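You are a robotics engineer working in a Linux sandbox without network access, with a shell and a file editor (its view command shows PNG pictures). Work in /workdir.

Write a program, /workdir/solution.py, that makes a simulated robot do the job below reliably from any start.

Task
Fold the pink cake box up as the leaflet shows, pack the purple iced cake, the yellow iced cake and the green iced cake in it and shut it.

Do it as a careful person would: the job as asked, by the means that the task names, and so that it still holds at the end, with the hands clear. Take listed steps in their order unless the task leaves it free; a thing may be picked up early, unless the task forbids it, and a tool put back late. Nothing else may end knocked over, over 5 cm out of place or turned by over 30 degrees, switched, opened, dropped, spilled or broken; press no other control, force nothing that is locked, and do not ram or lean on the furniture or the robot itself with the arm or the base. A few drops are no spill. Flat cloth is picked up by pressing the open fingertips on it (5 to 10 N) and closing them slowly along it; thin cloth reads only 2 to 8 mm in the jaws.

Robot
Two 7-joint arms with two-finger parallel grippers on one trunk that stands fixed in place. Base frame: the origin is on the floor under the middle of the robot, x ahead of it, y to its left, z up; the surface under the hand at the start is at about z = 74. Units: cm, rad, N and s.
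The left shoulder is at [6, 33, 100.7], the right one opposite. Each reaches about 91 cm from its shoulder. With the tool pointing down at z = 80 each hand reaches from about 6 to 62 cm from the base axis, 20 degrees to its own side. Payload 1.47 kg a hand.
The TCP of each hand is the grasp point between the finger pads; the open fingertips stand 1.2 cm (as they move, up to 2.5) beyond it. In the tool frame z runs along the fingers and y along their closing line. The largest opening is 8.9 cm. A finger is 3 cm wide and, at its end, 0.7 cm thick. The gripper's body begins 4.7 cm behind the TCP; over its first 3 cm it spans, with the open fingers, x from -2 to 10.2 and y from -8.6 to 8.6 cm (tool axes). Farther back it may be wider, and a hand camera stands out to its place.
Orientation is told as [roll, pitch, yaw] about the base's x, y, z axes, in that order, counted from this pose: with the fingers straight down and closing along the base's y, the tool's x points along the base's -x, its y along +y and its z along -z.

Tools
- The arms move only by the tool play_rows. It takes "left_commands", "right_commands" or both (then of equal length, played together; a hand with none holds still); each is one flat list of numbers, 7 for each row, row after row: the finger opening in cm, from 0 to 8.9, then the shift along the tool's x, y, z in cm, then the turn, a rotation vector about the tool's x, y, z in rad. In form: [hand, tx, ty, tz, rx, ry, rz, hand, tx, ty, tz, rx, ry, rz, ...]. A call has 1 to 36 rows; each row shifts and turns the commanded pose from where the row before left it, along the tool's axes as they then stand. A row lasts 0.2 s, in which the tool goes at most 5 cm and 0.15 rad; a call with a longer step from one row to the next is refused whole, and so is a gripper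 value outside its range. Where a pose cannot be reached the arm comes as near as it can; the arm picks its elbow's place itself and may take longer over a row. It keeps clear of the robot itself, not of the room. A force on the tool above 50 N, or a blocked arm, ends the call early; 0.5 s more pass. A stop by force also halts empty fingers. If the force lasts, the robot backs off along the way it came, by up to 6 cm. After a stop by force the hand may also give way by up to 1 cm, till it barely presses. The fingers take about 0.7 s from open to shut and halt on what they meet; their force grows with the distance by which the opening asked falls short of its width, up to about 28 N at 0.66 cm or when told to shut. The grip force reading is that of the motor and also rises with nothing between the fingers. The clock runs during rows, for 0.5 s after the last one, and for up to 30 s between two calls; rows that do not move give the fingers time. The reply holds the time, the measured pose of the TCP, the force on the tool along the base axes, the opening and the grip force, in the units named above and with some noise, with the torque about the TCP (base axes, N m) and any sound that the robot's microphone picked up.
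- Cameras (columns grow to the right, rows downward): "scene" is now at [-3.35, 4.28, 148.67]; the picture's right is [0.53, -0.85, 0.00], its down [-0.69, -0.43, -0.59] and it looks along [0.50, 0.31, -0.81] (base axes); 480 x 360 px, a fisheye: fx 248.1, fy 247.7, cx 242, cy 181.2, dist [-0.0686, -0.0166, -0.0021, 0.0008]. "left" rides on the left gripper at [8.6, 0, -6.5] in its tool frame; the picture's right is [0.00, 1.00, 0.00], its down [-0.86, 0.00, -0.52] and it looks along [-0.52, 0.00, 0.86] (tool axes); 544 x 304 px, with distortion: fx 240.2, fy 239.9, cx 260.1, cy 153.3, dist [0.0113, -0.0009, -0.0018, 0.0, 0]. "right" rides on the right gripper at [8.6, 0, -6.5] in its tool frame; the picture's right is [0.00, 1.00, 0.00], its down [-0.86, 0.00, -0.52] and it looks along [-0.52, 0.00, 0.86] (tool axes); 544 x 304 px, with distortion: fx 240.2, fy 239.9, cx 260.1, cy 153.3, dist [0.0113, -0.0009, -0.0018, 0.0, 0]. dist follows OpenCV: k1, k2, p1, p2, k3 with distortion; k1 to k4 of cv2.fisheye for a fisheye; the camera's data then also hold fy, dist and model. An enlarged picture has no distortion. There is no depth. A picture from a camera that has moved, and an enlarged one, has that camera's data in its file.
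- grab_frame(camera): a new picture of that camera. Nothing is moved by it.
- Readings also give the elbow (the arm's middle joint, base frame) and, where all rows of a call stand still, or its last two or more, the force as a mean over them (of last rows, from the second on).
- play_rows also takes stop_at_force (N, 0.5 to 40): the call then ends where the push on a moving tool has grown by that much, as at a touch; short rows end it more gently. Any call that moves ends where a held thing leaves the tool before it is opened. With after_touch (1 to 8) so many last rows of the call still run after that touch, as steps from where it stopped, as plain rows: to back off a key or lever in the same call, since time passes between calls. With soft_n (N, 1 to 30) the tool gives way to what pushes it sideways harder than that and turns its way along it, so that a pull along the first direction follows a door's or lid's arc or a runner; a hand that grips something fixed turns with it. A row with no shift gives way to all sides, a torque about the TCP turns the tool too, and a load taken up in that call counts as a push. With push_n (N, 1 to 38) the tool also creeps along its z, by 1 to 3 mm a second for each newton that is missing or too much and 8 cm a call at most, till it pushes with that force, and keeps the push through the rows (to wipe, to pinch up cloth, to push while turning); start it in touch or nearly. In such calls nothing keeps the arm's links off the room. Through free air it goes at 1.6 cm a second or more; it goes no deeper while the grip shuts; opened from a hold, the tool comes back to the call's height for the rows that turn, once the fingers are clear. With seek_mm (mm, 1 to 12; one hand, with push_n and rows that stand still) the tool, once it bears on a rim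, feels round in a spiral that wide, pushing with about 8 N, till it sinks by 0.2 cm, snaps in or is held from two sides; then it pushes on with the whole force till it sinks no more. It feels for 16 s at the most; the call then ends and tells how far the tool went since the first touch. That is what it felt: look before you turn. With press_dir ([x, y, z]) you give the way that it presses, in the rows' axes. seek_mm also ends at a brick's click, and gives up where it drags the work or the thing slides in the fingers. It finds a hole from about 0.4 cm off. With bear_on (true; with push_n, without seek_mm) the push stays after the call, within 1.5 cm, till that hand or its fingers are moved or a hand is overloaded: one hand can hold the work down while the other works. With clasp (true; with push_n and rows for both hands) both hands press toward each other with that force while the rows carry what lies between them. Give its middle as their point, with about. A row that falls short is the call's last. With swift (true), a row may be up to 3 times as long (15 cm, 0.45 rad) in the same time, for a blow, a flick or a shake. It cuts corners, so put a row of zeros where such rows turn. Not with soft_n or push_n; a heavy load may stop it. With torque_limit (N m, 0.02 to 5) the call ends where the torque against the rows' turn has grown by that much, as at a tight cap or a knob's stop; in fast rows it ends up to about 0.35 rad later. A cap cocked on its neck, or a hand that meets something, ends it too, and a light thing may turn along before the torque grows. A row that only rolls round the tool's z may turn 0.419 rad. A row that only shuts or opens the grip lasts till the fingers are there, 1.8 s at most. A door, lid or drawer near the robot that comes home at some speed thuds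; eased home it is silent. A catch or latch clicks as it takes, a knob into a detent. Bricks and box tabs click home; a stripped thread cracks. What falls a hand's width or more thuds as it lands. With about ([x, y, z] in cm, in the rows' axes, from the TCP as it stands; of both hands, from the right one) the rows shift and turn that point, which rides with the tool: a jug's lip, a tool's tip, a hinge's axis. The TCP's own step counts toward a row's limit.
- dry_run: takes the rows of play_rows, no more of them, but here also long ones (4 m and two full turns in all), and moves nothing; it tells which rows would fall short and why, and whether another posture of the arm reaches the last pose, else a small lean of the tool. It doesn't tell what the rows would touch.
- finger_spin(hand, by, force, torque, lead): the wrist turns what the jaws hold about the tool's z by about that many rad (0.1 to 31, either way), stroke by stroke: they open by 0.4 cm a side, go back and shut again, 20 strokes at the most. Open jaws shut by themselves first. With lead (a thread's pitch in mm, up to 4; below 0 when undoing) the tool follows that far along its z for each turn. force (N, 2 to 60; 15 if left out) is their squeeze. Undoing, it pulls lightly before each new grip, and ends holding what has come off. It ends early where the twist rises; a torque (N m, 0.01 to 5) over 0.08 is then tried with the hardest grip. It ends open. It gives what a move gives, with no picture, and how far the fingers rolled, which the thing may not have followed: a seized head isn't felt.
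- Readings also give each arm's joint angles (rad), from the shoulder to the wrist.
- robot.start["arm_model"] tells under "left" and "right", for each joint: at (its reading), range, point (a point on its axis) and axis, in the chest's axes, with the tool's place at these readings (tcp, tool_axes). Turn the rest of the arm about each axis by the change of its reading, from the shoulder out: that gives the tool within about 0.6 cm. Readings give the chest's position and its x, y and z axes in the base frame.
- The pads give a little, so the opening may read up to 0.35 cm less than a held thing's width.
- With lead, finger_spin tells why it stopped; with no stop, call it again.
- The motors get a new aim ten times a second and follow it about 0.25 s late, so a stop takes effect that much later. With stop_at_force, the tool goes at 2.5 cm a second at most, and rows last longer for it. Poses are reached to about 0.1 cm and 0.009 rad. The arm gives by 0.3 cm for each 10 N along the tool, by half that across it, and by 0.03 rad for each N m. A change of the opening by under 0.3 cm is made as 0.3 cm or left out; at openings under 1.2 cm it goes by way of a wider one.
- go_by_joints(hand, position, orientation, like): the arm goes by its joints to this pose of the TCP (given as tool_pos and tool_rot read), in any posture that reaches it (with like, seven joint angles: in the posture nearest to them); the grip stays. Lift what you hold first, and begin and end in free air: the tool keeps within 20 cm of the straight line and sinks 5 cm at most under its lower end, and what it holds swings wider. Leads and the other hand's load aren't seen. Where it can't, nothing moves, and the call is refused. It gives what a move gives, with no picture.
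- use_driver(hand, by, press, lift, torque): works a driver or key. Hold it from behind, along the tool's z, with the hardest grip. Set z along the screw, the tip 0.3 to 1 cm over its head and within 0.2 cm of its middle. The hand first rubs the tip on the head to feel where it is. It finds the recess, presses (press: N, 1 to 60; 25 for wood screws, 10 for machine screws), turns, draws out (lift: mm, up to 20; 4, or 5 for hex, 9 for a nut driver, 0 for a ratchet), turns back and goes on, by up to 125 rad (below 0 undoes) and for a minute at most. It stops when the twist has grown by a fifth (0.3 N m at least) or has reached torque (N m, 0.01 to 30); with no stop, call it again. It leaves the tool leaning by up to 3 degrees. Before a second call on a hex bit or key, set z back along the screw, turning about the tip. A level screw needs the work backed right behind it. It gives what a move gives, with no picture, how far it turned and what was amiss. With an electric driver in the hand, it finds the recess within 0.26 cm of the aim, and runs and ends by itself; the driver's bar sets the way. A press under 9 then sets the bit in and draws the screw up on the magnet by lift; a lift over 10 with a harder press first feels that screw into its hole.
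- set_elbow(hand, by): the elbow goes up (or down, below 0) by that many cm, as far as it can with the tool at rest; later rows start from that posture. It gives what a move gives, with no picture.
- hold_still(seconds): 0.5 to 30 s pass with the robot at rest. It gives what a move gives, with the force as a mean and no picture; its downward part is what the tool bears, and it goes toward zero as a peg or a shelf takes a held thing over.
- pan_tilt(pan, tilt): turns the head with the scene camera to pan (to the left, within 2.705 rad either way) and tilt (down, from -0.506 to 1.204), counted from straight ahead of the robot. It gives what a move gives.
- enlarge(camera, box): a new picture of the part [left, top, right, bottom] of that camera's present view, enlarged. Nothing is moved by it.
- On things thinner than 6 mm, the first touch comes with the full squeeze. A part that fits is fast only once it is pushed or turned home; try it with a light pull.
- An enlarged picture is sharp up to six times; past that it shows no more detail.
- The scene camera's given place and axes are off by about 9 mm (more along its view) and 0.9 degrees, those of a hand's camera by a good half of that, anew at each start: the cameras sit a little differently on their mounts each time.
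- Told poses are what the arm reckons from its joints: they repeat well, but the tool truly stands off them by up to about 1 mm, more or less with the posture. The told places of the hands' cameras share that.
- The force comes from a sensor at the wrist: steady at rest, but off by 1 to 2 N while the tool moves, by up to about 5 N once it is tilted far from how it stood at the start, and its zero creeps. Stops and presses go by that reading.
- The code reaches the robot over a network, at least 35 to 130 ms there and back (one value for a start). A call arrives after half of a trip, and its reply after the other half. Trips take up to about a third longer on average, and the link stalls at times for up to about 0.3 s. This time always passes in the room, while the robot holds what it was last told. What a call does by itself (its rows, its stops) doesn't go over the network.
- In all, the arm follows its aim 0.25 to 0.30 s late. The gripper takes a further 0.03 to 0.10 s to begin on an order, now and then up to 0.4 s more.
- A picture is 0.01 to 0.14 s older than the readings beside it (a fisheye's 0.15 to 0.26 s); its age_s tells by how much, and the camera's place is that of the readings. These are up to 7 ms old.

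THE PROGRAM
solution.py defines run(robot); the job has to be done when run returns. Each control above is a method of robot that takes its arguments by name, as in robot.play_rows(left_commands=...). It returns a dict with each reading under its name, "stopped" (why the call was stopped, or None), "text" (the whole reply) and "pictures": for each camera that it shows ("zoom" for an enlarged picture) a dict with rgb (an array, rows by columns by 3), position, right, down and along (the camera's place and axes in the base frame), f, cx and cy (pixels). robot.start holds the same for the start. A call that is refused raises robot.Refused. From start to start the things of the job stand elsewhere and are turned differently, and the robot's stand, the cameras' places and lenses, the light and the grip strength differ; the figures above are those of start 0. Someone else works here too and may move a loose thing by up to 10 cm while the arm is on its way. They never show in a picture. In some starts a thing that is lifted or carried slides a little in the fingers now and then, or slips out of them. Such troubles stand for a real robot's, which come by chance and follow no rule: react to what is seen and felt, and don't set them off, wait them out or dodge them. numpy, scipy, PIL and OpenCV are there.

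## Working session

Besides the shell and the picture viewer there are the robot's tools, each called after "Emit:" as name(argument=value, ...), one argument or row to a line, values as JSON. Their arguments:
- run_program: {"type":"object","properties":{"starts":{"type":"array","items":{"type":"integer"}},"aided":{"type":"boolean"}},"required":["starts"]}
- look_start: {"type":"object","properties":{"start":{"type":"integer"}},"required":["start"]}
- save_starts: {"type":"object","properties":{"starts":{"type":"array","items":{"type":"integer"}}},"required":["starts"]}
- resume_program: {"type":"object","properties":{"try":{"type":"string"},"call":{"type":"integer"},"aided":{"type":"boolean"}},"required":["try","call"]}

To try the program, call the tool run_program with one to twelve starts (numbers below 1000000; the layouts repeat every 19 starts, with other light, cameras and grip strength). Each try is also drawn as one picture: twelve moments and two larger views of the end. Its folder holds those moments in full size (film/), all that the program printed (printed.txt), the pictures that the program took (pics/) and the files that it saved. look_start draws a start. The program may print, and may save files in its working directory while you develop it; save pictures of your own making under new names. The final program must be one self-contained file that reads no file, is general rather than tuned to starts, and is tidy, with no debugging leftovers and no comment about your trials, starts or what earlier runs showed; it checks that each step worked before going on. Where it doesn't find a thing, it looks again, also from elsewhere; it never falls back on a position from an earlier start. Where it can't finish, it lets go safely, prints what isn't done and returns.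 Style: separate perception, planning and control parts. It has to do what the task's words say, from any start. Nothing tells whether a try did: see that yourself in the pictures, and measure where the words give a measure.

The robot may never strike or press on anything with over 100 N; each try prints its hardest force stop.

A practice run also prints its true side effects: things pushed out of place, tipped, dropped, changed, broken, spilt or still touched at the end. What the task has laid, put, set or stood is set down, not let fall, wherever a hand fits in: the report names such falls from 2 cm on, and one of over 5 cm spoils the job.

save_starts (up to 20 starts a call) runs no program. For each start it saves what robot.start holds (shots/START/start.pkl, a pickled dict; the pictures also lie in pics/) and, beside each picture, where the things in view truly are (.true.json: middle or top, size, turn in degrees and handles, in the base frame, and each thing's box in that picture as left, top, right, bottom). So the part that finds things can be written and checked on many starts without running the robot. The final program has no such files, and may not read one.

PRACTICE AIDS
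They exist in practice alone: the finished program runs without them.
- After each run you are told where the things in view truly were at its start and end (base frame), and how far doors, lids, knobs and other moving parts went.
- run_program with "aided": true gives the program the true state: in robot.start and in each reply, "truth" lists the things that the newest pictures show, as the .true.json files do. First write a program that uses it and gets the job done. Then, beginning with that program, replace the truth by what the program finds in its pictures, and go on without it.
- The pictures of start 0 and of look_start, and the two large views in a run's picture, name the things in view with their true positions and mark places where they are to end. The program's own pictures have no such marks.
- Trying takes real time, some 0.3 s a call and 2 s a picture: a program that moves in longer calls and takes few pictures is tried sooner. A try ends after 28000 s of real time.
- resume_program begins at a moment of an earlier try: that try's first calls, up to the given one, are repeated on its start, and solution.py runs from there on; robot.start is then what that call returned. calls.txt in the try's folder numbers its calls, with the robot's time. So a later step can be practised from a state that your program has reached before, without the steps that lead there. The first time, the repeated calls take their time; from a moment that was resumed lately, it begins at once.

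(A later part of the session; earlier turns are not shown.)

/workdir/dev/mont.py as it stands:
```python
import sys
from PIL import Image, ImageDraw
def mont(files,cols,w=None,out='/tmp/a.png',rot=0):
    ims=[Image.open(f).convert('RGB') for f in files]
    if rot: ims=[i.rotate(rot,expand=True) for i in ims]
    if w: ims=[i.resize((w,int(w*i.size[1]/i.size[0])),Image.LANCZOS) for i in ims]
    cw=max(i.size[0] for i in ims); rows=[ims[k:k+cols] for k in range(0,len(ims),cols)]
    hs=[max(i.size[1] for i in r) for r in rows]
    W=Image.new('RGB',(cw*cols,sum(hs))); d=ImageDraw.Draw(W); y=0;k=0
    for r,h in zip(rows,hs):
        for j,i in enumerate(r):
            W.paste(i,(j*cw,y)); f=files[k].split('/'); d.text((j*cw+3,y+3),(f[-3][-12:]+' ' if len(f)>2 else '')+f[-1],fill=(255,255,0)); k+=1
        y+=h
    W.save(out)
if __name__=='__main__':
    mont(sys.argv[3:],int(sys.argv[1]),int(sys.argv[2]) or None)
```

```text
truly, parts that move: pink cake box right back ear turns from 90 (shut) to 0 (open) degrees: 0 at the start, -69.6 to 143.5 on the way, 89.4 at the end; pink cake box right lid wing turns from 90 (shut) to 0 (open) degrees: 0 at the start, 0 to 159.6 on the way, 94.8 at the end; pink cake box right side turns from 90 (shut) to 0 (open) degrees: 0 at the start, 0 to 157.9 on the way, 90.7 at the end; pink cake box back wall turns from 90 (shut) to 0 (open) degrees: -0 at the start, -0.2 to 90.6 on the way, 87.1 at the end; pink cake box lid turns from 90 (shut) to 0 (open) degrees: -0 at the start, -0.3 to 94.2 on the way, 94.2 at the end; pink cake box right front ear turns from 90 (shut) to 0 (open) degrees: -0 at the start, -69.6 to 149.7 on the way, 89.6 at the end; pink cake box lid flap turns from 90 (shut) to 0 (open) degrees: 0 at the start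, 0 to 118.2 on the way, 85.3 at the end; pink cake box front wall turns from 90 (shut) to 0 (open) degrees: -0 at the start, -0.1 to 91.1 on the way, 89.4 at the end
Could not fold the flap: the edge slipped off the pad
The box is folded, packed and shut.

start 1089: the program ran to its end; ended at 1245 s after 766 calls; force stops 0; side effects: none; picture: runs/094_start1089/film.png
truly, at the start (base frame, cm): pink cake box middle [56.5, 9.7, 74.1], turned -159.0 degrees; purple iced cake middle [36.2, 39.6, 75.2], turned 34.0 degrees; pink cake box inside top [56.6, 9.6, 74.3], turned -159.0 degrees; yellow iced cake middle [68.3, 29.7, 75.2], turned 112.0 degrees; green iced cake middle [42.4, -6.6, 75.2], turned -169.0 degrees; pink cake box right back ear middle [49.7, -2.4, 74.1], turned to 0.0 degrees (shut 90.0, open 0.0); pink cake box right lid wing middle [53.8, -10.0, 74.1], turned to 0.0 degrees (shut 90.0, open 0.0); pink cake box right side middle [46.5, 5.8, 74.1], turned to 0.0 degrees (shut 90.0, open 0.0); pink cake box back wall middle [59.7, 1.5, 74.1], turned to -0.0 degrees (shut 90.0, open 0.0); pink cake box lid middle [62.8, -6.2, 74.1], turned to -0.0 degrees (shut 90.0, open 0.0); pink cake box right front ear middle [43.2, 14.2, 74.1], turned to -0.0 degrees (shut 90.0, open 0.0); pink cake box lid flap middle [65.6, -13.5, 74.1], turned to 0.0 degrees (shut 90.0, open 0.0); pink cake box front wall middle [53.3, 17.9, 74.1], turned to -0.0 degrees (shut 90.0, open 0.0); pink cake box inner wall middle [51.5, 22.5, 74.1], turned to 0.0 degrees (shut 90.0, open 0.0); pink cake box wall top middle [52.4, 20.3, 74.1], turned to -0.0 degrees (shut 90.0, open 0.0); pink cake box left back ear middle [69.8, 5.5, 74.1], turned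 to 0.0 degrees (shut 90.0, open 0.0)
truly, at the end (base frame, cm): pink cake box middle [47.6, 2.1, 74.1], turned -3.0 degrees; purple iced cake middle [42.7, 2.9, 75.5], turned 87.0 degrees; pink cake box inside top [47.6, 2.2, 74.3], turned -3.0 degrees; yellow iced cake middle [47.6, 2.6, 75.5], turned 89.0 degrees; green iced cake middle [52.5, 2.3, 75.5], turned -93.0 degrees; napkin middle [58.0, -34.4, 75.9], its own corners [[56.6, -37.1, 74.0], [47.5, -32.7, 74.1], [56.8, -25.9, 74.6], [70.9, -41.5, 74.1]], 24% lying open; pink cake box wall top middle [47.3, -4.3, 78.5], turned to 81.0 degrees (shut 90.0, open 0.0); pink cake box front wall middle [47.3, -4.6, 76.3], turned to 89.4 degrees (shut 90.0, open 0.0); pink cake box inner wall middle [47.3, -3.9, 76.4], turned to 97.9 degrees (shut 90.0, open 0.0); pink cake box lid flap middle [47.3, -3.5, 76.6], turned to 85.9 degrees (shut 90.0, open 0.0); pink cake box right front ear middle [53.2, -4.6, 76.3], turned to 89.6 degrees (shut 90.0, open 0.0); pink cake box back wall middle [48.0, 8.8, 76.3], turned to 87.1 degrees (shut 90.0, open 0.0); pink cake box left back ear middle [41.8, 8.7, 76.2], turned to 89.4 degrees (shut 90.0, open 0.0); pink cake box right back ear middle [54.1, 8.1, 76.3], turned to 89.4 degrees (shut 90.0, open 0.0); pink cake box lid middle [47.6, 2.8, 78.4], turned to 93.6 degrees (shut 90.0, open 0.0); pink cake box left side middle [39.0, 2.5, 76.3], turned to 91.0 degrees (shut 90.0, open 0.0)
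truly, parts that move: pink cake box right back ear turns from 90 (shut) to 0 (open) degrees: 0 at the start, -71.3 to 144.1 on the way, 89.4 at the end; pink cake box right lid wing turns from 90 (shut) to 0 (open) degrees: 0 at the start, 0 to 158.1 on the way, 93.8 at the end; pink cake box right side turns from 90 (shut) to 0 (open) degrees: 0 at the start, -0.1 to 158.4 on the way, 90.8 at the end; pink cake box back wall turns from 90 (shut) to 0 (open) degrees: -0 at the start, -0.2 to 90.6 on the way, 87.1 at the end; pink cake box lid turns from 90 (shut) to 0 (open) degrees: -0 at the start, -0.3 to 93.6 on the way, 93.6 at the end; pink cake box right front ear turns from 90 (shut) to 0 (open) degrees: -0 at the start, -71.3 to 147.4 on the way, 89.6 at the end; pink cake box lid flap turns from 90 (shut) to 0 (open) degrees: 0 at the start, 0 to 120.2 on the way, 85.9 at the end; pink cake box front wall turns from 90 (shut) to 0 (open) degrees: -0 at the start, -0.1 to 90.7 on the way, 89.4 at the end
The box is folded, packed and shut.
```

```bash
cd /workdir; F=""; for s in 1055 1060 1062 1057; do L=($(ls runs/094_start$s/pics/*_right.png | sort -V | tail -3)); F="$F ${L[1]} ${L[2]}"; done; echo $F; python3 dev/mont.py 2 544 $F
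```

```text
runs/094_start1055/pics/715_right.png runs/094_start1055/pics/741_right.png runs/094_start1060/pics/768_right.png runs/094_start1060/pics/794_right.png runs/094_start1062/pics/691_right.png runs/094_start1062/pics/717_right.png runs/094_start1057/pics/832_right.png runs/094_start1057/pics/858_right.png
```

View /tmp/a.png

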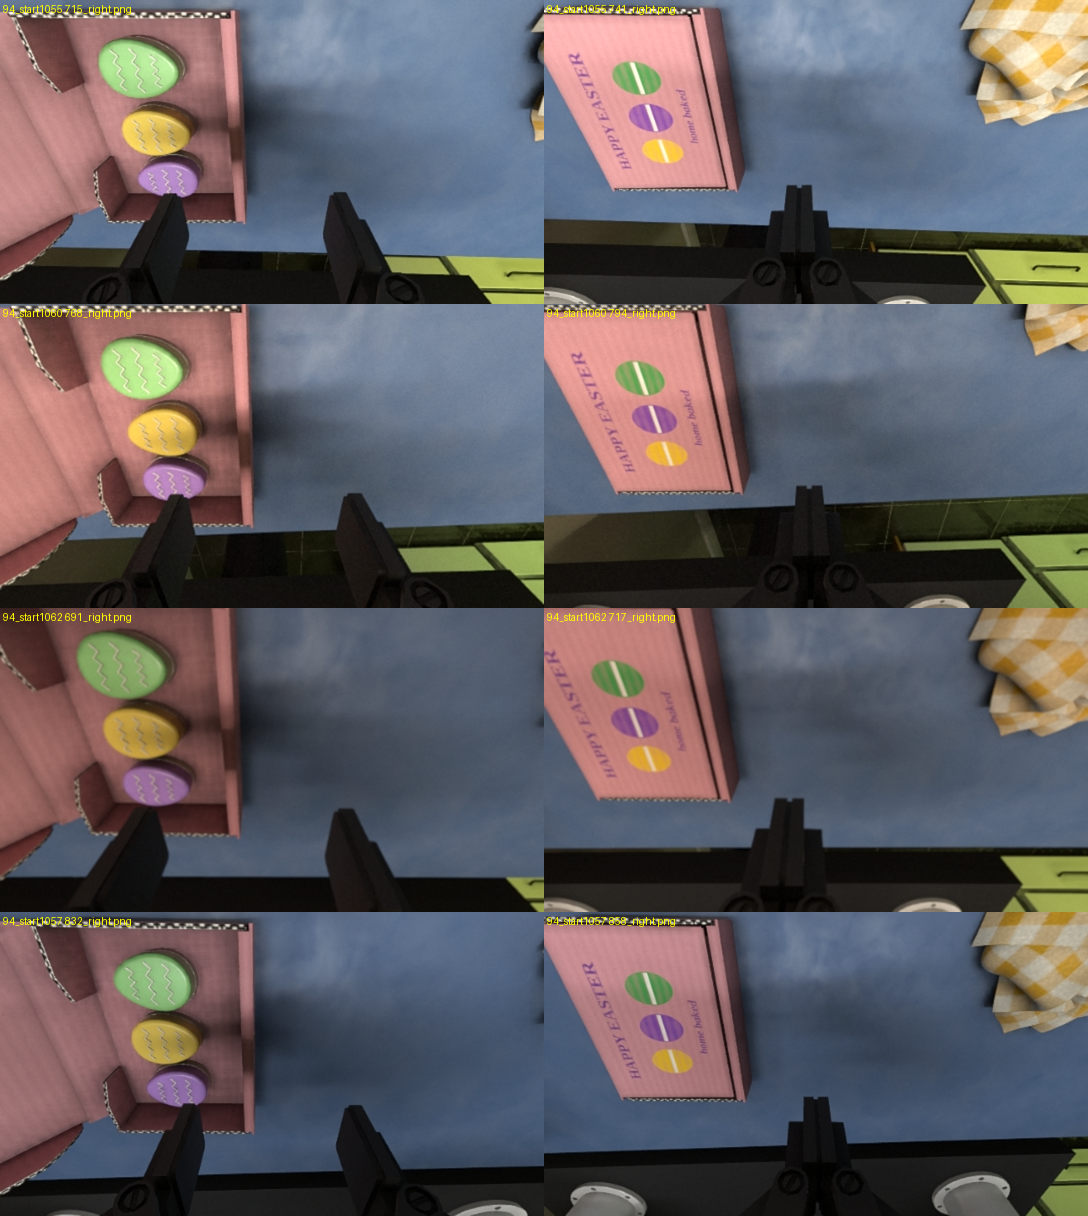

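Emit:
run_program(
  starts=[1063,1064,1065,1066,1067,1068,1069,1071,1073,1079],
  aided=false,
)

```text
start 1063: the program ran to its end; ended at 1164 s after 715 calls; force stops 0; side effects: none; picture: runs/095_start1063/film.png
truly, at the start (base frame, cm): pink cake box middle [47.5, 12.4, 74.1], turned -70.0 degrees; purple iced cake middle [45.3, 31.1, 75.2], turned -51.0 degrees; pink cake box inside top [47.7, 12.4, 74.3], turned -70.0 degrees; yellow iced cake middle [38.7, 41.1, 75.2], turned -82.0 degrees; green iced cake middle [50.7, -7.1, 75.2], turned -174.0 degrees; pink cake box left side middle [43.8, 22.5, 74.1], turned to 0.0 degrees (shut 90.0, open 0.0); pink cake box left front ear middle [35.3, 19.4, 74.1], turned to -0.0 degrees (shut 90.0, open 0.0); pink cake box left back ear middle [52.1, 25.5, 74.1], turned to 0.0 degrees (shut 90.0, open 0.0); pink cake box right front ear middle [42.8, -0.9, 74.1], turned to -0.0 degrees (shut 90.0, open 0.0); pink cake box inner wall middle [34.6, 7.6, 74.1], turned to 0.0 degrees (shut 90.0, open 0.0); pink cake box wall top middle [36.9, 8.5, 74.1], turned to -0.0 degrees (shut 90.0, open 0.0); pink cake box front wall middle [39.2, 9.3, 74.1], turned to -0.0 degrees (shut 90.0, open 0.0); pink cake box left lid wing middle [60.5, 27.5, 74.1], turned to 0.0 degrees (shut 90.0, open 0.0); pink cake box right side middle [51.3, 2.2, 74.1], turned to 0.0 degrees (shut 90.0, open 0.0); pink cake box back wall middle [55.8, 15.4, 74.1], turned to -0.0 degrees (shut 90.0, open 0.0); pink cake box right back ear middle [59.5, 5.2, 74.1], turned to 0.0 degrees (shut 90.0, open 0.0)
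truly, at the end (base frame, cm): pink cake box middle [47.5, 2.5, 74.1], turned -1.0 degrees; purple iced cake middle [42.7, 3.3, 75.5], turned -93.0 degrees; pink cake box inside top [47.5, 2.7, 74.3], turned -1.0 degrees; yellow iced cake middle [47.6, 3.2, 75.5], turned -89.0 degrees; napkin middle [53.0, -34.4, 75.9], its own corners [[51.6, -37.1, 74.0], [42.5, -32.7, 74.1], [51.8, -25.9, 74.6], [65.9, -41.5, 74.1]], 24% lying open; pink cake box wall top middle [47.3, -3.8, 78.5], turned to 81.9 degrees (shut 90.0, open 0.0); pink cake box front wall middle [47.3, -4.2, 76.3], turned to 89.4 degrees (shut 90.0, open 0.0); pink cake box inner wall middle [47.3, -3.5, 76.4], turned to 97.0 degrees (shut 90.0, open 0.0); pink cake box lid flap middle [47.4, -3.0, 76.6], turned to 85.9 degrees (shut 90.0, open 0.0); pink cake box right front ear middle [53.2, -4.0, 76.3], turned to 89.6 degrees (shut 90.0, open 0.0); pink cake box back wall middle [47.7, 9.3, 76.3], turned to 87.1 degrees (shut 90.0, open 0.0); pink cake box left back ear middle [41.5, 9.0, 76.3], turned to 89.4 degrees (shut 90.0, open 0.0); pink cake box right back ear middle [53.8, 8.7, 76.3], turned to 89.4 degrees (shut 90.0, open 0.0); pink cake box lid middle [47.5, 3.2, 78.4], turned to 93.6 degrees (shut 90.0, open 0.0); pink cake box left side middle [38.9, 2.7, 76.3], turned to 90.9 degrees (shut 90.0, open 0.0); pink cake box left lid wing middle [39.3, 3.2, 76.8], turned to 90.4 degrees (shut 90.0, open 0.0)
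truly, parts that move: pink cake box left side turns from 90 (shut) to 0 (open) degrees: 0 at the start, 0 to 154.6 on the way, 90.9 at the end; pink cake box left front ear turns from 90 (shut) to 0 (open) degrees: -0 at the start, -59.3 to 148 on the way, 89.6 at the end; pink cake box left back ear turns from 90 (shut) to 0 (open) degrees: 0 at the start, -59.2 to 144.9 on the way, 89.4 at the end; pink cake box right front ear turns from 90 (shut) to 0 (open) degrees: -0 at the start, -71 to 146.4 on the way, 89.6 at the end; pink cake box inner wall turns from 90 (shut) to 0 (open) degrees: 0 at the start, 0 to 110.1 on the way, 97 at the end; pink cake box wall top turns from 90 (shut) to 0 (open) degrees: -0 at the start, -0.1 to 98.6 on the way, 81.9 at the end; pink cake box front wall turns from 90 (shut) to 0 (open) degrees: -0 at the start, -0 to 90.7 on the way, 89.4 at the end; pink cake box left lid wing turns from 90 (shut) to 0 (open) degrees: 0 at the start, 0 to 152.6 on the way, 90.4 at the end
The box is folded, packed and shut.

start 1064: the program ran to its end; ended at 1077 s after 654 calls; force stops 0; side effects: none; picture: runs/095_start1064/film.png
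truly, at the start (base frame, cm): pink cake box middle [50.2, 24.1, 74.1], turned -59.0 degrees; purple iced cake middle [42.4, 46.2, 75.2], turned 139.0 degrees; pink cake box inside top [50.4, 24.2, 74.3], turned -59.0 degrees; yellow iced cake middle [53.6, 49.2, 75.2], turned 144.0 degrees; green iced cake middle [64.0, 7.0, 75.2], turned 148.0 degrees; pink cake box right front ear middle [47.9, 10.3, 74.1], turned to -0.0 degrees (shut 90.0, open 0.0); pink cake box inner wall middle [38.4, 17.1, 74.1], turned to 0.0 degrees (shut 90.0, open 0.0); pink cake box wall top middle [40.5, 18.4, 74.1], turned to -0.0 degrees (shut 90.0, open 0.0); pink cake box front wall middle [42.6, 19.7, 74.1], turned to -0.0 degrees (shut 90.0, open 0.0); pink cake box left side middle [44.7, 33.5, 74.1], turned to 0.0 degrees (shut 90.0, open 0.0); pink cake box left back ear middle [52.3, 37.9, 74.1], turned to 0.0 degrees (shut 90.0, open 0.0); pink cake box right side middle [55.7, 14.8, 74.1], turned to 0.0 degrees (shut 90.0, open 0.0); pink cake box left front ear middle [36.9, 28.8, 74.1], turned to -0.0 degrees (shut 90.0, open 0.0); pink cake box left lid wing middle [60.2, 41.4, 74.1], turned to 0.0 degrees (shut 90.0, open 0.0); pink cake box back wall middle [57.8, 28.6, 74.1], turned to -0.0 degrees (shut 90.0, open 0.0); pink cake box right back ear middle [63.2, 19.3, 74.1], turned to 0.0 degrees (shut 90.0, open 0.0)
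truly, at the end (base frame, cm): pink cake box middle [50.2, 13.0, 74.1], turned -2.0 degrees; purple iced cake middle [45.2, 13.9, 75.5], turned 88.0 degrees; pink cake box inside top [50.2, 13.1, 74.3], turned -2.0 degrees; yellow iced cake middle [50.1, 13.6, 75.5], turned 89.0 degrees; pink cake box wall top middle [49.9, 6.6, 78.5], turned to 81.3 degrees (shut 90.0, open 0.0); napkin middle [63.1, -24.4, 75.9], its own corners [[61.6, -27.1, 74.0], [52.6, -22.7, 74.1], [61.8, -15.9, 74.6], [75.9, -31.4, 74.1]], 24% lying open; pink cake box front wall middle [49.9, 6.3, 76.3], turned to 89.4 degrees (shut 90.0, open 0.0); pink cake box left front ear middle [44.0, 6.9, 76.3], turned to 89.6 degrees (shut 90.0, open 0.0); pink cake box inner wall middle [49.9, 7.0, 76.4], turned to 97.6 degrees (shut 90.0, open 0.0); pink cake box lid flap middle [49.9, 7.5, 76.4], turned to 85.2 degrees (shut 90.0, open 0.0); pink cake box right front ear middle [55.8, 6.4, 76.3], turned to 89.6 degrees (shut 90.0, open 0.0); pink cake box left back ear middle [44.2, 19.6, 76.3], turned to 89.4 degrees (shut 90.0, open 0.0); pink cake box back wall middle [50.4, 19.7, 76.3], turned to 87.2 degrees (shut 90.0, open 0.0); pink cake box right back ear middle [56.6, 19.1, 76.3], turned to 89.4 degrees (shut 90.0, open 0.0); pink cake box lid middle [50.2, 13.7, 78.3], turned to 94.4 degrees (shut 90.0, open 0.0); pink cake box left side middle [41.5, 13.3, 76.3], turned to 90.7 degrees (shut 90.0, open 0.0)
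truly, parts that move: pink cake box right front ear turns from 90 (shut) to 0 (open) degrees: -0 at the start, -70.6 to 147.3 on the way, 89.6 at the end; pink cake box inner wall turns from 90 (shut) to 0 (open) degrees: 0 at the start, 0 to 109.3 on the way, 97.6 at the end; pink cake box wall top turns from 90 (shut) to 0 (open) degrees: -0 at the start, -0.1 to 97.6 on the way, 81.3 at the end; pink cake box front wall turns from 90 (shut) to 0 (open) degrees: -0 at the start, -0 to 90.7 on the way, 89.4 at the end; pink cake box left side turns from 90 (shut) to 0 (open) degrees: 0 at the start, 0 to 157.5 on the way, 90.7 at the end; pink cake box left back ear turns from 90 (shut) to 0 (open) degrees: 0 at the start, -68.6 to 143.7 on the way, 89.4 at the end; pink cake box right side turns from 90 (shut) to 0 (open) degrees: 0 at the start, 0 to 158.2 on the way, 90.7 at the end; pink cake box left front ear turns from 90 (shut) to 0 (open) degrees: -0 at the start, -68.7 to 148.7 on the way, 89.6 at the end
The box is folded, packed and shut.

start 1065: the program ran to its end; ended at 1131 s after 701 calls; force stops 0; side effects: none; picture: runs/095_start1065/film.png
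truly, at the start (base frame, cm): pink cake box middle [60.1, 19.2, 74.1], turned 96.0 degrees; purple iced cake middle [52.6, 49.0, 75.2], turned -54.0 degrees; pink cake box inside top [60.0, 19.2, 74.3], turned 96.0 degrees; yellow iced cake middle [58.7, 38.4, 75.2], turned -39.0 degrees; green iced cake middle [46.0, -1.4, 75.2], turned -129.0 degrees; pink cake box left lid wing middle [43.8, 7.7, 74.1], turned to 0.0 degrees (shut 90.0, open 0.0); pink cake box left back ear middle [52.5, 7.6, 74.1], turned to 0.0 degrees (shut 90.0, open 0.0); pink cake box left side middle [61.2, 8.4, 74.1], turned to 0.0 degrees (shut 90.0, open 0.0); pink cake box lid middle [43.1, 17.5, 74.1], turned to -0.0 degrees (shut 90.0, open 0.0); pink cake box back wall middle [51.3, 18.3, 74.1], turned to -0.0 degrees (shut 90.0, open 0.0); pink cake box lid flap middle [35.3, 16.7, 74.1], turned to 0.0 degrees (shut 90.0, open 0.0); pink cake box right back ear middle [50.4, 29.1, 74.1], turned to 0.0 degrees (shut 90.0, open 0.0); pink cake box right lid wing middle [41.9, 27.2, 74.1], turned to 0.0 degrees (shut 90.0, open 0.0); pink cake box right side middle [59.1, 29.9, 74.1], turned to 0.0 degrees (shut 90.0, open 0.0); pink cake box left front ear middle [70.2, 9.3, 74.1], turned to -0.0 degrees (shut 90.0, open 0.0); napkin middle [63.0, -24.4, 75.9], its own corners [[61.6, -27.1, 74.0], [52.5, -22.7, 74.1], [61.8, -15.9, 74.6], [75.9, -31.5, 74.1]], 24% lying open
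truly, at the end (base frame, cm): pink cake box middle [51.0, 11.5, 74.1], turned 3.0 degrees; purple iced cake middle [46.2, 11.9, 75.5], turned -87.0 degrees; pink cake box inside top [51.0, 11.7, 74.3], turned 3.0 degrees; yellow iced cake middle [51.0, 12.2, 75.5], turned -84.0 degrees; green iced cake middle [55.9, 12.3, 75.5], turned -88.0 degrees; napkin middle [63.0, -24.4, 75.9], its own corners [[61.6, -27.1, 74.0], [52.5, -22.7, 74.1], [61.8, -15.9, 74.6], [75.9, -31.5, 74.1]], 24% lying open; pink cake box wall top middle [51.3, 5.2, 78.5], turned to 81.4 degrees (shut 90.0, open 0.0); pink cake box left front ear middle [45.4, 4.9, 76.3], turned to 89.6 degrees (shut 90.0, open 0.0); pink cake box front wall middle [51.4, 4.9, 76.3], turned to 89.4 degrees (shut 90.0, open 0.0); pink cake box inner wall middle [51.3, 5.6, 76.4], turned to 97.6 degrees (shut 90.0, open 0.0); pink cake box lid flap middle [51.3, 6.0, 76.9], turned to 87.0 degrees (shut 90.0, open 0.0); pink cake box back wall middle [50.7, 18.3, 76.3], turned to 87.0 degrees (shut 90.0, open 0.0); pink cake box left back ear middle [44.6, 17.6, 76.2], turned to 89.4 degrees (shut 90.0, open 0.0); pink cake box right front ear middle [57.2, 5.5, 76.3], turned to 89.6 degrees (shut 90.0, open 0.0); pink cake box right back ear middle [56.9, 18.2, 76.3], turned to 89.4 degrees (shut 90.0, open 0.0); pink cake box lid middle [51.0, 12.3, 78.5], turned to 92.3 degrees (shut 90.0, open 0.0)
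truly, parts that move: pink cake box left lid wing turns from 90 (shut) to 0 (open) degrees: 0 at the start, 0 to 152.7 on the way, 90.5 at the end; pink cake box left back ear turns from 90 (shut) to 0 (open) degrees: 0 at the start, -69.6 to 144.3 on the way, 89.4 at the end; pink cake box left side turns from 90 (shut) to 0 (open) degrees: 0 at the start, -0.1 to 157.8 on the way, 90.9 at the end; pink cake box lid turns from 90 (shut) to 0 (open) degrees: -0 at the start, -0.2 to 92.3 on the way, 92.3 at the end; pink cake box back wall turns from 90 (shut) to 0 (open) degrees: -0 at the start, -0.2 to 90.6 on the way, 87 at the end; pink cake box lid flap turns from 90 (shut) to 0 (open) degrees: 0 at the start, 0 to 122.4 on the way, 87 at the end; pink cake box right back ear turns from 90 (shut) to 0 (open) degrees: 0 at the start, -70.1 to 144.2 on the way, 89.4 at the end; pink cake box right lid wing turns from 90 (shut) to 0 (open) degrees: 0 at the start, 0 to 156.8 on the way, 93.1 at the end
The box is folded, packed and shut.

start 1066: the program ran to its end; ended at 1141 s after 700 calls; force stops 0; side effects: none; picture: runs/095_start1066/film.png
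truly, at the start (base frame, cm): pink cake box middle [42.5, 16.7, 74.1], turned -82.0 degrees; purple iced cake middle [38.0, 40.0, 75.2], turned -63.0 degrees; pink cake box inside top [42.6, 16.7, 74.3], turned -82.0 degrees; yellow iced cake middle [56.7, 38.7, 75.2], turned -8.0 degrees; green iced cake middle [40.4, -4.2, 75.2], turned 41.0 degrees; pink cake box right back ear middle [52.6, 7.2, 74.1], turned to 0.0 degrees (shut 90.0, open 0.0); pink cake box right side middle [43.9, 6.0, 74.1], turned to 0.0 degrees (shut 90.0, open 0.0); pink cake box left front ear middle [32.1, 26.2, 74.1], turned to -0.0 degrees (shut 90.0, open 0.0); pink cake box right lid wing middle [61.0, 9.3, 74.1], turned to 0.0 degrees (shut 90.0, open 0.0); pink cake box left side middle [41.0, 27.4, 74.1], turned to 0.0 degrees (shut 90.0, open 0.0); pink cake box back wall middle [51.2, 17.9, 74.1], turned to -0.0 degrees (shut 90.0, open 0.0); pink cake box right front ear middle [34.9, 4.8, 74.1], turned to -0.0 degrees (shut 90.0, open 0.0); pink cake box lid middle [59.4, 19.0, 74.1], turned to -0.0 degrees (shut 90.0, open 0.0); pink cake box wall top middle [31.3, 15.2, 74.1], turned to -0.0 degrees (shut 90.0, open 0.0); pink cake box front wall middle [33.7, 15.5, 74.1], turned to -0.0 degrees (shut 90.0, open 0.0); pink cake box inner wall middle [28.8, 14.9, 74.1], turned to -0.0 degrees (shut 90.0, open 0.0)
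truly, at the end (base frame, cm): pink cake box middle [47.7, 3.2, 74.1], turned -3.0 degrees; purple iced cake middle [42.8, 4.1, 75.5], turned -94.0 degrees; pink cake box inside top [47.7, 3.4, 74.3], turned -3.0 degrees; yellow iced cake middle [47.9, 3.9, 75.5], turned 87.0 degrees; green iced cake middle [52.8, 3.7, 75.5], turned 88.0 degrees; napkin middle [58.0, -34.4, 75.9], its own corners [[56.6, -37.1, 74.0], [47.5, -32.7, 74.1], [56.8, -25.9, 74.6], [70.9, -41.5, 74.1]], 24% lying open; pink cake box wall top middle [47.4, -3.1, 78.5], turned to 80.9 degrees (shut 90.0, open 0.0); pink cake box front wall middle [47.4, -3.5, 76.3], turned to 89.4 degrees (shut 90.0, open 0.0); pink cake box inner wall middle [47.4, -2.8, 76.4], turned to 98.0 degrees (shut 90.0, open 0.0); pink cake box left front ear middle [41.5, -2.8, 76.3], turned to 89.6 degrees (shut 90.0, open 0.0); pink cake box lid flap middle [47.4, -2.3, 76.7], turned to 86.2 degrees (shut 90.0, open 0.0); pink cake box right front ear middle [53.3, -3.4, 76.3], turned to 89.5 degrees (shut 90.0, open 0.0); pink cake box back wall middle [48.1, 10.0, 76.3], turned to 87.1 degrees (shut 90.0, open 0.0); pink cake box left back ear middle [41.9, 9.9, 76.3], turned to 89.4 degrees (shut 90.0, open 0.0); pink cake box right back ear middle [54.3, 9.2, 76.3], turned to 89.3 degrees (shut 90.0, open 0.0); pink cake box lid middle [47.7, 3.9, 78.4], turned to 93.2 degrees (shut 90.0, open 0.0)
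truly, parts that move: pink cake box right back ear turns from 90 (shut) to 0 (open) degrees: 0 at the start, -69.6 to 141.9 on the way, 89.3 at the end; pink cake box right side turns from 90 (shut) to 0 (open) degrees: 0 at the start, -0.1 to 157.9 on the way, 89.8 at the end; pink cake box left front ear turns from 90 (shut) to 0 (open) degrees: -0 at the start, -73.1 to 149 on the way, 89.6 at the end; pink cake box right lid wing turns from 90 (shut) to 0 (open) degrees: 0 at the start, 0 to 159.7 on the way, 94.8 at the end; pink cake box left side turns from 90 (shut) to 0 (open) degrees: 0 at the start, 0 to 158.9 on the way, 90.6 at the end; pink cake box back wall turns from 90 (shut) to 0 (open) degrees: -0 at the start, -0.2 to 90.6 on the way, 87.1 at the end; pink cake box right front ear turns from 90 (shut) to 0 (open) degrees: -0 at the start, -69.7 to 149.9 on the way, 89.5 at the end; pink cake box lid turns from 90 (shut) to 0 (open) degrees: -0 at the start, -0.2 to 93.2 on the way, 93.2 at the end
Could not fold the flap: the edge slipped off the pad
The box is folded, packed and shut.

start 1067: the program ran to its end; ended at 1109 s after 690 calls; force stops 0; side effects: none; picture: runs/095_start1067/film.png
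truly, at the start (base frame, cm): pink cake box middle [37.8, 22.3, 74.1], turned -92.0 degrees; purple iced cake middle [35.2, 43.3, 75.2], turned -156.0 degrees; pink cake box inside top [37.9, 22.3, 74.3], turned -92.0 degrees; yellow iced cake middle [54.7, 37.8, 75.2], turned -178.0 degrees; green iced cake middle [42.2, 3.4, 75.2], turned -53.0 degrees; pink cake box right back ear middle [46.1, 11.2, 74.1], turned to 0.0 degrees (shut 90.0, open 0.0); pink cake box right side middle [37.4, 11.5, 74.1], turned to 0.0 degrees (shut 90.0, open 0.0); pink cake box right lid wing middle [54.8, 11.9, 74.1], turned to 0.0 degrees (shut 90.0, open 0.0); pink cake box left front ear middle [29.1, 33.4, 74.1], turned to -0.0 degrees (shut 90.0, open 0.0); pink cake box right front ear middle [28.4, 11.8, 74.1], turned to -0.0 degrees (shut 90.0, open 0.0); pink cake box left side middle [38.2, 33.1, 74.1], turned to 0.0 degrees (shut 90.0, open 0.0); pink cake box back wall middle [46.6, 22.0, 74.1], turned to -0.0 degrees (shut 90.0, open 0.0); pink cake box lid middle [54.9, 21.7, 74.1], turned to -0.0 degrees (shut 90.0, open 0.0); pink cake box left back ear middle [46.9, 32.7, 74.1], turned to 0.0 degrees (shut 90.0, open 0.0); pink cake box lid flap middle [62.7, 21.4, 74.1], turned to 0.0 degrees (shut 90.0, open 0.0); pink cake box front wall middle [29.0, 22.6, 74.1], turned to -0.0 degrees (shut 90.0, open 0.0)
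truly, at the end (base frame, cm): pink cake box middle [47.2, 7.9, 74.1], turned -4.0 degrees; purple iced cake middle [42.3, 8.9, 75.5], turned -94.0 degrees; pink cake box inside top [47.3, 8.1, 74.3], turned -4.0 degrees; yellow iced cake middle [47.3, 8.6, 75.5], turned -100.0 degrees; green iced cake middle [52.2, 8.2, 75.5], turned -96.0 degrees; napkin middle [53.1, -29.4, 75.9], its own corners [[51.6, -32.1, 74.0], [42.6, -27.7, 74.1], [51.8, -20.9, 74.6], [65.9, -36.5, 74.1]], 24% lying open; pink cake box wall top middle [46.8, 1.6, 78.5], turned to 82.0 degrees (shut 90.0, open 0.0); pink cake box front wall middle [46.8, 1.2, 76.3], turned to 89.4 degrees (shut 90.0, open 0.0); pink cake box inner wall middle [46.8, 1.9, 76.4], turned to 97.0 degrees (shut 90.0, open 0.0); pink cake box lid flap middle [46.9, 2.4, 76.8], turned to 86.7 degrees (shut 90.0, open 0.0); pink cake box left front ear middle [40.9, 2.0, 76.3], turned to 89.5 degrees (shut 90.0, open 0.0); pink cake box right front ear middle [52.7, 1.2, 76.3], turned to 89.6 degrees (shut 90.0, open 0.0); pink cake box back wall middle [47.7, 14.7, 76.3], turned to 87.0 degrees (shut 90.0, open 0.0); pink cake box left back ear middle [41.5, 14.7, 76.3], turned to 89.3 degrees (shut 90.0, open 0.0); pink cake box right back ear middle [53.9, 13.8, 76.3], turned to 89.4 degrees (shut 90.0, open 0.0); pink cake box lid middle [47.3, 8.6, 78.5], turned to 92.7 degrees (shut 90.0, open 0.0)
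truly, parts that move: pink cake box right back ear turns from 90 (shut) to 0 (open) degrees: 0 at the start, -71.9 to 144 on the way, 89.4 at the end; pink cake box right side turns from 90 (shut) to 0 (open) degrees: 0 at the start, -0.1 to 158.6 on the way, 90.4 at the end; pink cake box right lid wing turns from 90 (shut) to 0 (open) degrees: 0 at the start, 0 to 159.2 on the way, 94.4 at the end; pink cake box left front ear turns from 90 (shut) to 0 (open) degrees: -0 at the start, -70.5 to 147.1 on the way, 89.5 at the end; pink cake box right front ear turns from 90 (shut) to 0 (open) degrees: -0 at the start, -71.9 to 151.5 on the way, 89.6 at the end; pink cake box left side turns from 90 (shut) to 0 (open) degrees: 0 at the start, -0.1 to 158.1 on the way, 90 at the end; pink cake box back wall turns from 90 (shut) to 0 (open) degrees: -0 at the start, -0.3 to 90.6 on the way, 87 at the end; pink cake box lid turns from 90 (shut) to 0 (open) degrees: -0 at the start, -0.2 to 92.7 on the way, 92.7 at the end
The box is folded, packed and shut.

start 1068: the program ran to its end; ended at 1113 s after 695 calls; force stops 0; side effects: none; picture: runs/095_start1068/film.png
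truly, at the start (base frame, cm): pink cake box middle [52.8, 12.0, 74.1], turned -57.0 degrees; purple iced cake middle [41.8, 31.9, 75.2], turned -29.0 degrees; pink cake box inside top [53.0, 12.1, 74.3], turned -57.0 degrees; yellow iced cake middle [51.8, 34.0, 75.2], turned -42.0 degrees; green iced cake middle [44.7, -19.6, 75.2], turned 13.0 degrees; pink cake box inner wall middle [41.3, 4.5, 74.1], turned to 0.0 degrees (shut 90.0, open 0.0); pink cake box right front ear middle [51.1, -2.0, 74.1], turned to -0.0 degrees (shut 90.0, open 0.0); pink cake box wall top middle [43.3, 5.8, 74.1], turned to -0.0 degrees (shut 90.0, open 0.0); pink cake box left side middle [46.9, 21.1, 74.1], turned to 0.0 degrees (shut 90.0, open 0.0); pink cake box left back ear middle [54.3, 25.8, 74.1], turned to 0.0 degrees (shut 90.0, open 0.0); pink cake box front wall middle [45.4, 7.2, 74.1], turned to -0.0 degrees (shut 90.0, open 0.0); pink cake box left front ear middle [39.4, 16.1, 74.1], turned to -0.0 degrees (shut 90.0, open 0.0); pink cake box left lid wing middle [62.1, 29.6, 74.1], turned to 0.0 degrees (shut 90.0, open 0.0); pink cake box right side middle [58.7, 2.9, 74.1], turned to 0.0 degrees (shut 90.0, open 0.0); pink cake box back wall middle [60.2, 16.8, 74.1], turned to -0.0 degrees (shut 90.0, open 0.0); pink cake box lid middle [67.2, 21.3, 74.1], turned to -0.0 degrees (shut 90.0, open 0.0)
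truly, at the end (base frame, cm): pink cake box middle [47.6, 2.7, 74.1], turned -3.0 degrees; purple iced cake middle [42.8, 3.6, 75.5], turned -92.0 degrees; pink cake box inside top [47.6, 2.8, 74.3], turned -3.0 degrees; yellow iced cake middle [47.7, 3.3, 75.5], turned -91.0 degrees; green iced cake middle [52.5, 3.1, 75.5], turned 87.0 degrees; napkin middle [58.0, -34.4, 75.9], its own corners [[56.6, -37.1, 74.0], [47.5, -32.7, 74.1], [56.8, -25.9, 74.6], [70.9, -41.5, 74.1]], 24% lying open; pink cake box wall top middle [47.3, -3.7, 78.5], turned to 81.0 degrees (shut 90.0, open 0.0); pink cake box front wall middle [47.3, -4.0, 76.3], turned to 89.4 degrees (shut 90.0, open 0.0); pink cake box inner wall middle [47.3, -3.3, 76.4], turned to 97.9 degrees (shut 90.0, open 0.0); pink cake box lid flap middle [47.4, -2.8, 76.5], turned to 85.6 degrees (shut 90.0, open 0.0); pink cake box right front ear middle [53.2, -3.9, 76.2], turned to 89.6 degrees (shut 90.0, open 0.0); pink cake box back wall middle [47.9, 9.4, 76.3], turned to 87.1 degrees (shut 90.0, open 0.0); pink cake box left back ear middle [41.7, 9.3, 76.3], turned to 89.4 degrees (shut 90.0, open 0.0); pink cake box right back ear middle [54.0, 8.7, 76.2], turned to 89.4 degrees (shut 90.0, open 0.0); pink cake box lid middle [47.6, 3.4, 78.3], turned to 94.0 degrees (shut 90.0, open 0.0); pink cake box left side middle [39.0, 3.1, 76.3], turned to 90.7 degrees (shut 90.0, open 0.0)
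truly, parts that move: pink cake box inner wall turns from 90 (shut) to 0 (open) degrees: 0 at the start, 0 to 109 on the way, 97.9 at the end; pink cake box right front ear turns from 90 (shut) to 0 (open) degrees: -0 at the start, -71 to 147.8 on the way, 89.6 at the end; pink cake box wall top turns from 90 (shut) to 0 (open) degrees: -0 at the start, -0.1 to 99.1 on the way, 81 at the end; pink cake box left side turns from 90 (shut) to 0 (open) degrees: 0 at the start, 0 to 158.9 on the way, 90.7 at the end; pink cake box left back ear turns from 90 (shut) to 0 (open) degrees: 0 at the start, -72.9 to 143.8 on the way, 89.4 at the end; pink cake box front wall turns from 90 (shut) to 0 (open) degrees: -0 at the start, -0 to 90.6 on the way, 89.4 at the end; pink cake box left front ear turns from 90 (shut) to 0 (open) degrees: -0 at the start, -72.9 to 150.1 on the way, 89.6 at the end; pink cake box left lid wing turns from 90 (shut) to 0 (open) degrees: 0 at the start, 0 to 156.4 on the way, 92.9 at the end
The box is folded, packed and shut.

start 1069: the program ran to its end; ended at 1079 s after 690 calls; force stops 0; side effects: none; picture: runs/095_start1069/film.png
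truly, at the start (base frame, cm): pink cake box middle [47.6, 19.0, 74.1], turned -103.0 degrees; purple iced cake middle [67.6, 45.8, 75.2], turned -154.0 degrees; pink cake box inside top [47.8, 19.0, 74.3], turned -103.0 degrees; yellow iced cake middle [51.1, 40.4, 75.2], turned 61.0 degrees; green iced cake middle [58.6, -1.6, 75.2], turned 109.0 degrees; pink cake box right side middle [45.3, 8.5, 74.1], turned to 0.0 degrees (shut 90.0, open 0.0); pink cake box right back ear middle [53.8, 6.6, 74.1], turned to 0.0 degrees (shut 90.0, open 0.0); pink cake box right front ear middle [36.4, 10.5, 74.1], turned to -0.0 degrees (shut 90.0, open 0.0); pink cake box right lid wing middle [62.4, 5.7, 74.1], turned to 0.0 degrees (shut 90.0, open 0.0); pink cake box back wall middle [56.2, 17.1, 74.1], turned to -0.0 degrees (shut 90.0, open 0.0); pink cake box front wall middle [39.0, 21.0, 74.1], turned to -0.0 degrees (shut 90.0, open 0.0); pink cake box left front ear middle [41.1, 31.5, 74.1], turned to -0.0 degrees (shut 90.0, open 0.0); pink cake box wall top middle [36.6, 21.5, 74.1], turned to -0.0 degrees (shut 90.0, open 0.0); pink cake box lid middle [64.3, 15.3, 74.1], turned to -0.0 degrees (shut 90.0, open 0.0); pink cake box inner wall middle [34.2, 22.0, 74.1], turned to 0.0 degrees (shut 90.0, open 0.0); pink cake box left side middle [50.0, 29.6, 74.1], turned to 0.0 degrees (shut 90.0, open 0.0)
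truly, at the end (base frame, cm): pink cake box middle [47.7, 7.4, 74.1], turned -4.0 degrees; purple iced cake middle [42.6, 8.2, 75.5], turned -95.0 degrees; pink cake box inside top [47.7, 7.6, 74.3], turned -4.0 degrees; yellow iced cake middle [47.5, 7.9, 75.5], turned 86.0 degrees; napkin middle [58.0, -29.4, 75.9], its own corners [[56.6, -32.1, 74.0], [47.5, -27.7, 74.1], [56.8, -20.9, 74.6], [70.9, -36.5, 74.1]], 24% lying open; pink cake box wall top middle [47.3, 1.1, 78.5], turned to 81.6 degrees (shut 90.0, open 0.0); pink cake box front wall middle [47.2, 0.7, 76.3], turned to 89.4 degrees (shut 90.0, open 0.0); pink cake box inner wall middle [47.3, 1.5, 76.4], turned to 97.4 degrees (shut 90.0, open 0.0); pink cake box lid flap middle [47.3, 1.9, 76.7], turned to 86.5 degrees (shut 90.0, open 0.0); pink cake box left front ear middle [41.3, 1.5, 76.3], turned to 89.5 degrees (shut 90.0, open 0.0); pink cake box left back ear middle [42.0, 14.2, 76.3], turned to 89.3 degrees (shut 90.0, open 0.0); pink cake box back wall middle [48.2, 14.2, 76.3], turned to 87.0 degrees (shut 90.0, open 0.0); pink cake box right back ear middle [54.3, 13.3, 76.2], turned to 89.4 degrees (shut 90.0, open 0.0); pink cake box lid middle [47.8, 8.1, 78.5], turned to 92.9 degrees (shut 90.0, open 0.0); pink cake box left lid wing middle [39.7, 8.4, 76.9], turned to 93.8 degrees (shut 90.0, open 0.0); pink cake box left side middle [39.1, 8.0, 76.3], turned to 89.9 degrees (shut 90.0, open 0.0)
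truly, parts that move: pink cake box right side turns from 90 (shut) to 0 (open) degrees: 0 at the start, -0.1 to 157.5 on the way, 91.2 at the end; pink cake box right back ear turns from 90 (shut) to 0 (open) degrees: 0 at the start, -68.3 to 145.3 on the way, 89.4 at the end; pink cake box right front ear turns from 90 (shut) to 0 (open) degrees: -0 at the start, -68.4 to 148.7 on the way, 89.6 at the end; pink cake box right lid wing turns from 90 (shut) to 0 (open) degrees: 0 at the start, 0 to 159.4 on the way, 94.6 at the end; pink cake box back wall turns from 90 (shut) to 0 (open) degrees: -0 at the start, -0.3 to 90.6 on the way, 87 at the end; pink cake box front wall turns from 90 (shut) to 0 (open) degrees: -0 at the start, -0 to 90.7 on the way, 89.4 at the end; pink cake box left front ear turns from 90 (shut) to 0 (open) degrees: -0 at the start, -74.3 to 146.8 on the way, 89.5 at the end; pink cake box wall top turns from 90 (shut) to 0 (open) degrees: -0 at the start, -0.1 to 98.3 on the way, 81.6 at the end
The box is folded, packed and shut.

start 1071: the program ran to its end; ended at 1189 s after 758 calls; force stops 0; side effects: none; picture: runs/095_start1071/film.png
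truly, at the start (base frame, cm): pink cake box middle [53.2, 15.5, 74.1], turned -72.0 degrees; purple iced cake middle [59.4, 37.0, 75.2], turned 134.0 degrees; pink cake box inside top [53.4, 15.5, 74.3], turned -72.0 degrees; yellow iced cake middle [51.4, 46.8, 75.2], turned -32.0 degrees; green iced cake middle [58.5, -3.6, 75.2], turned 144.0 degrees; pink cake box right front ear middle [48.0, 2.4, 74.1], turned to -0.0 degrees (shut 90.0, open 0.0); pink cake box left side middle [49.9, 25.8, 74.1], turned to 0.0 degrees (shut 90.0, open 0.0); pink cake box right side middle [56.6, 5.2, 74.1], turned to 0.0 degrees (shut 90.0, open 0.0); pink cake box left back ear middle [58.2, 28.4, 74.1], turned to 0.0 degrees (shut 90.0, open 0.0); pink cake box left front ear middle [41.3, 22.9, 74.1], turned to -0.0 degrees (shut 90.0, open 0.0); pink cake box wall top middle [42.5, 12.0, 74.1], turned to -0.0 degrees (shut 90.0, open 0.0); pink cake box front wall middle [44.8, 12.7, 74.1], turned to -0.0 degrees (shut 90.0, open 0.0); pink cake box inner wall middle [40.1, 11.2, 74.1], turned to 0.0 degrees (shut 90.0, open 0.0); pink cake box right back ear middle [64.9, 7.9, 74.1], turned to 0.0 degrees (shut 90.0, open 0.0); pink cake box left lid wing middle [66.7, 30.2, 74.1], turned to 0.0 degrees (shut 90.0, open 0.0); napkin middle [63.1, -29.4, 75.9], its own corners [[61.6, -32.1, 74.0], [52.6, -27.7, 74.1], [61.8, -20.9, 74.6], [75.9, -36.4, 74.1]], 24% lying open
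truly, at the end (base frame, cm): pink cake box middle [50.3, 7.5, 74.1], turned -2.0 degrees; purple iced cake middle [45.4, 8.4, 75.5], turned 88.0 degrees; pink cake box inside top [50.4, 7.7, 74.3], turned -2.0 degrees; yellow iced cake middle [50.3, 8.1, 75.5], turned 88.0 degrees; pink cake box wall top middle [50.2, 1.2, 78.5], turned to 81.6 degrees (shut 90.0, open 0.0); napkin middle [63.1, -29.4, 75.9], its own corners [[61.6, -32.1, 74.0], [52.6, -27.7, 74.1], [61.8, -20.9, 74.6], [75.9, -36.4, 74.1]], 24% lying open; pink cake box front wall middle [50.2, 0.9, 76.3], turned to 89.4 degrees (shut 90.0, open 0.0); pink cake box left front ear middle [44.3, 1.4, 76.2], turned to 89.6 degrees (shut 90.0, open 0.0); pink cake box inner wall middle [50.2, 1.6, 76.4], turned to 97.3 degrees (shut 90.0, open 0.0); pink cake box lid flap middle [50.2, 2.0, 76.4], turned to 85.2 degrees (shut 90.0, open 0.0); pink cake box right front ear middle [56.1, 1.0, 76.3], turned to 89.6 degrees (shut 90.0, open 0.0); pink cake box left back ear middle [44.3, 14.0, 76.2], turned to 89.4 degrees (shut 90.0, open 0.0); pink cake box back wall middle [50.5, 14.3, 76.3], turned to 87.2 degrees (shut 90.0, open 0.0); pink cake box right back ear middle [56.7, 13.7, 76.3], turned to 89.4 degrees (shut 90.0, open 0.0); pink cake box lid middle [50.4, 8.2, 78.3], turned to 94.3 degrees (shut 90.0, open 0.0); pink cake box left side middle [41.7, 7.8, 76.3], turned to 91.1 degrees (shut 90.0, open 0.0)
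truly, parts that move: pink cake box right front ear turns from 90 (shut) to 0 (open) degrees: -0 at the start, -69.8 to 148.8 on the way, 89.6 at the end; pink cake box left side turns from 90 (shut) to 0 (open) degrees: 0 at the start, 0 to 158.3 on the way, 91.1 at the end; pink cake box right side turns from 90 (shut) to 0 (open) degrees: 0 at the start, 0 to 157.9 on the way, 90.1 at the end; pink cake box left back ear turns from 90 (shut) to 0 (open) degrees: 0 at the start, -71.1 to 145.6 on the way, 89.4 at the end; pink cake box left front ear turns from 90 (shut) to 0 (open) degrees: -0 at the start, -71.1 to 147.2 on the way, 89.6 at the end; pink cake box wall top turns from 90 (shut) to 0 (open) degrees: -0 at the start, -0.1 to 99 on the way, 81.6 at the end; pink cake box front wall turns from 90 (shut) to 0 (open) degrees: -0 at the start, -0 to 90.7 on the way, 89.4 at the end; pink cake box inner wall turns from 90 (shut) to 0 (open) degrees: 0 at the start, 0 to 109.3 on the way, 97.3 at the end
Could not fold the far wing: the edge slipped off the pad
The box is folded, packed and shut.

start 1073: the program ran to its end; ended at 1097 s after 717 calls; force stops 0; side effects: none; picture: runs/095_start1073/film.png
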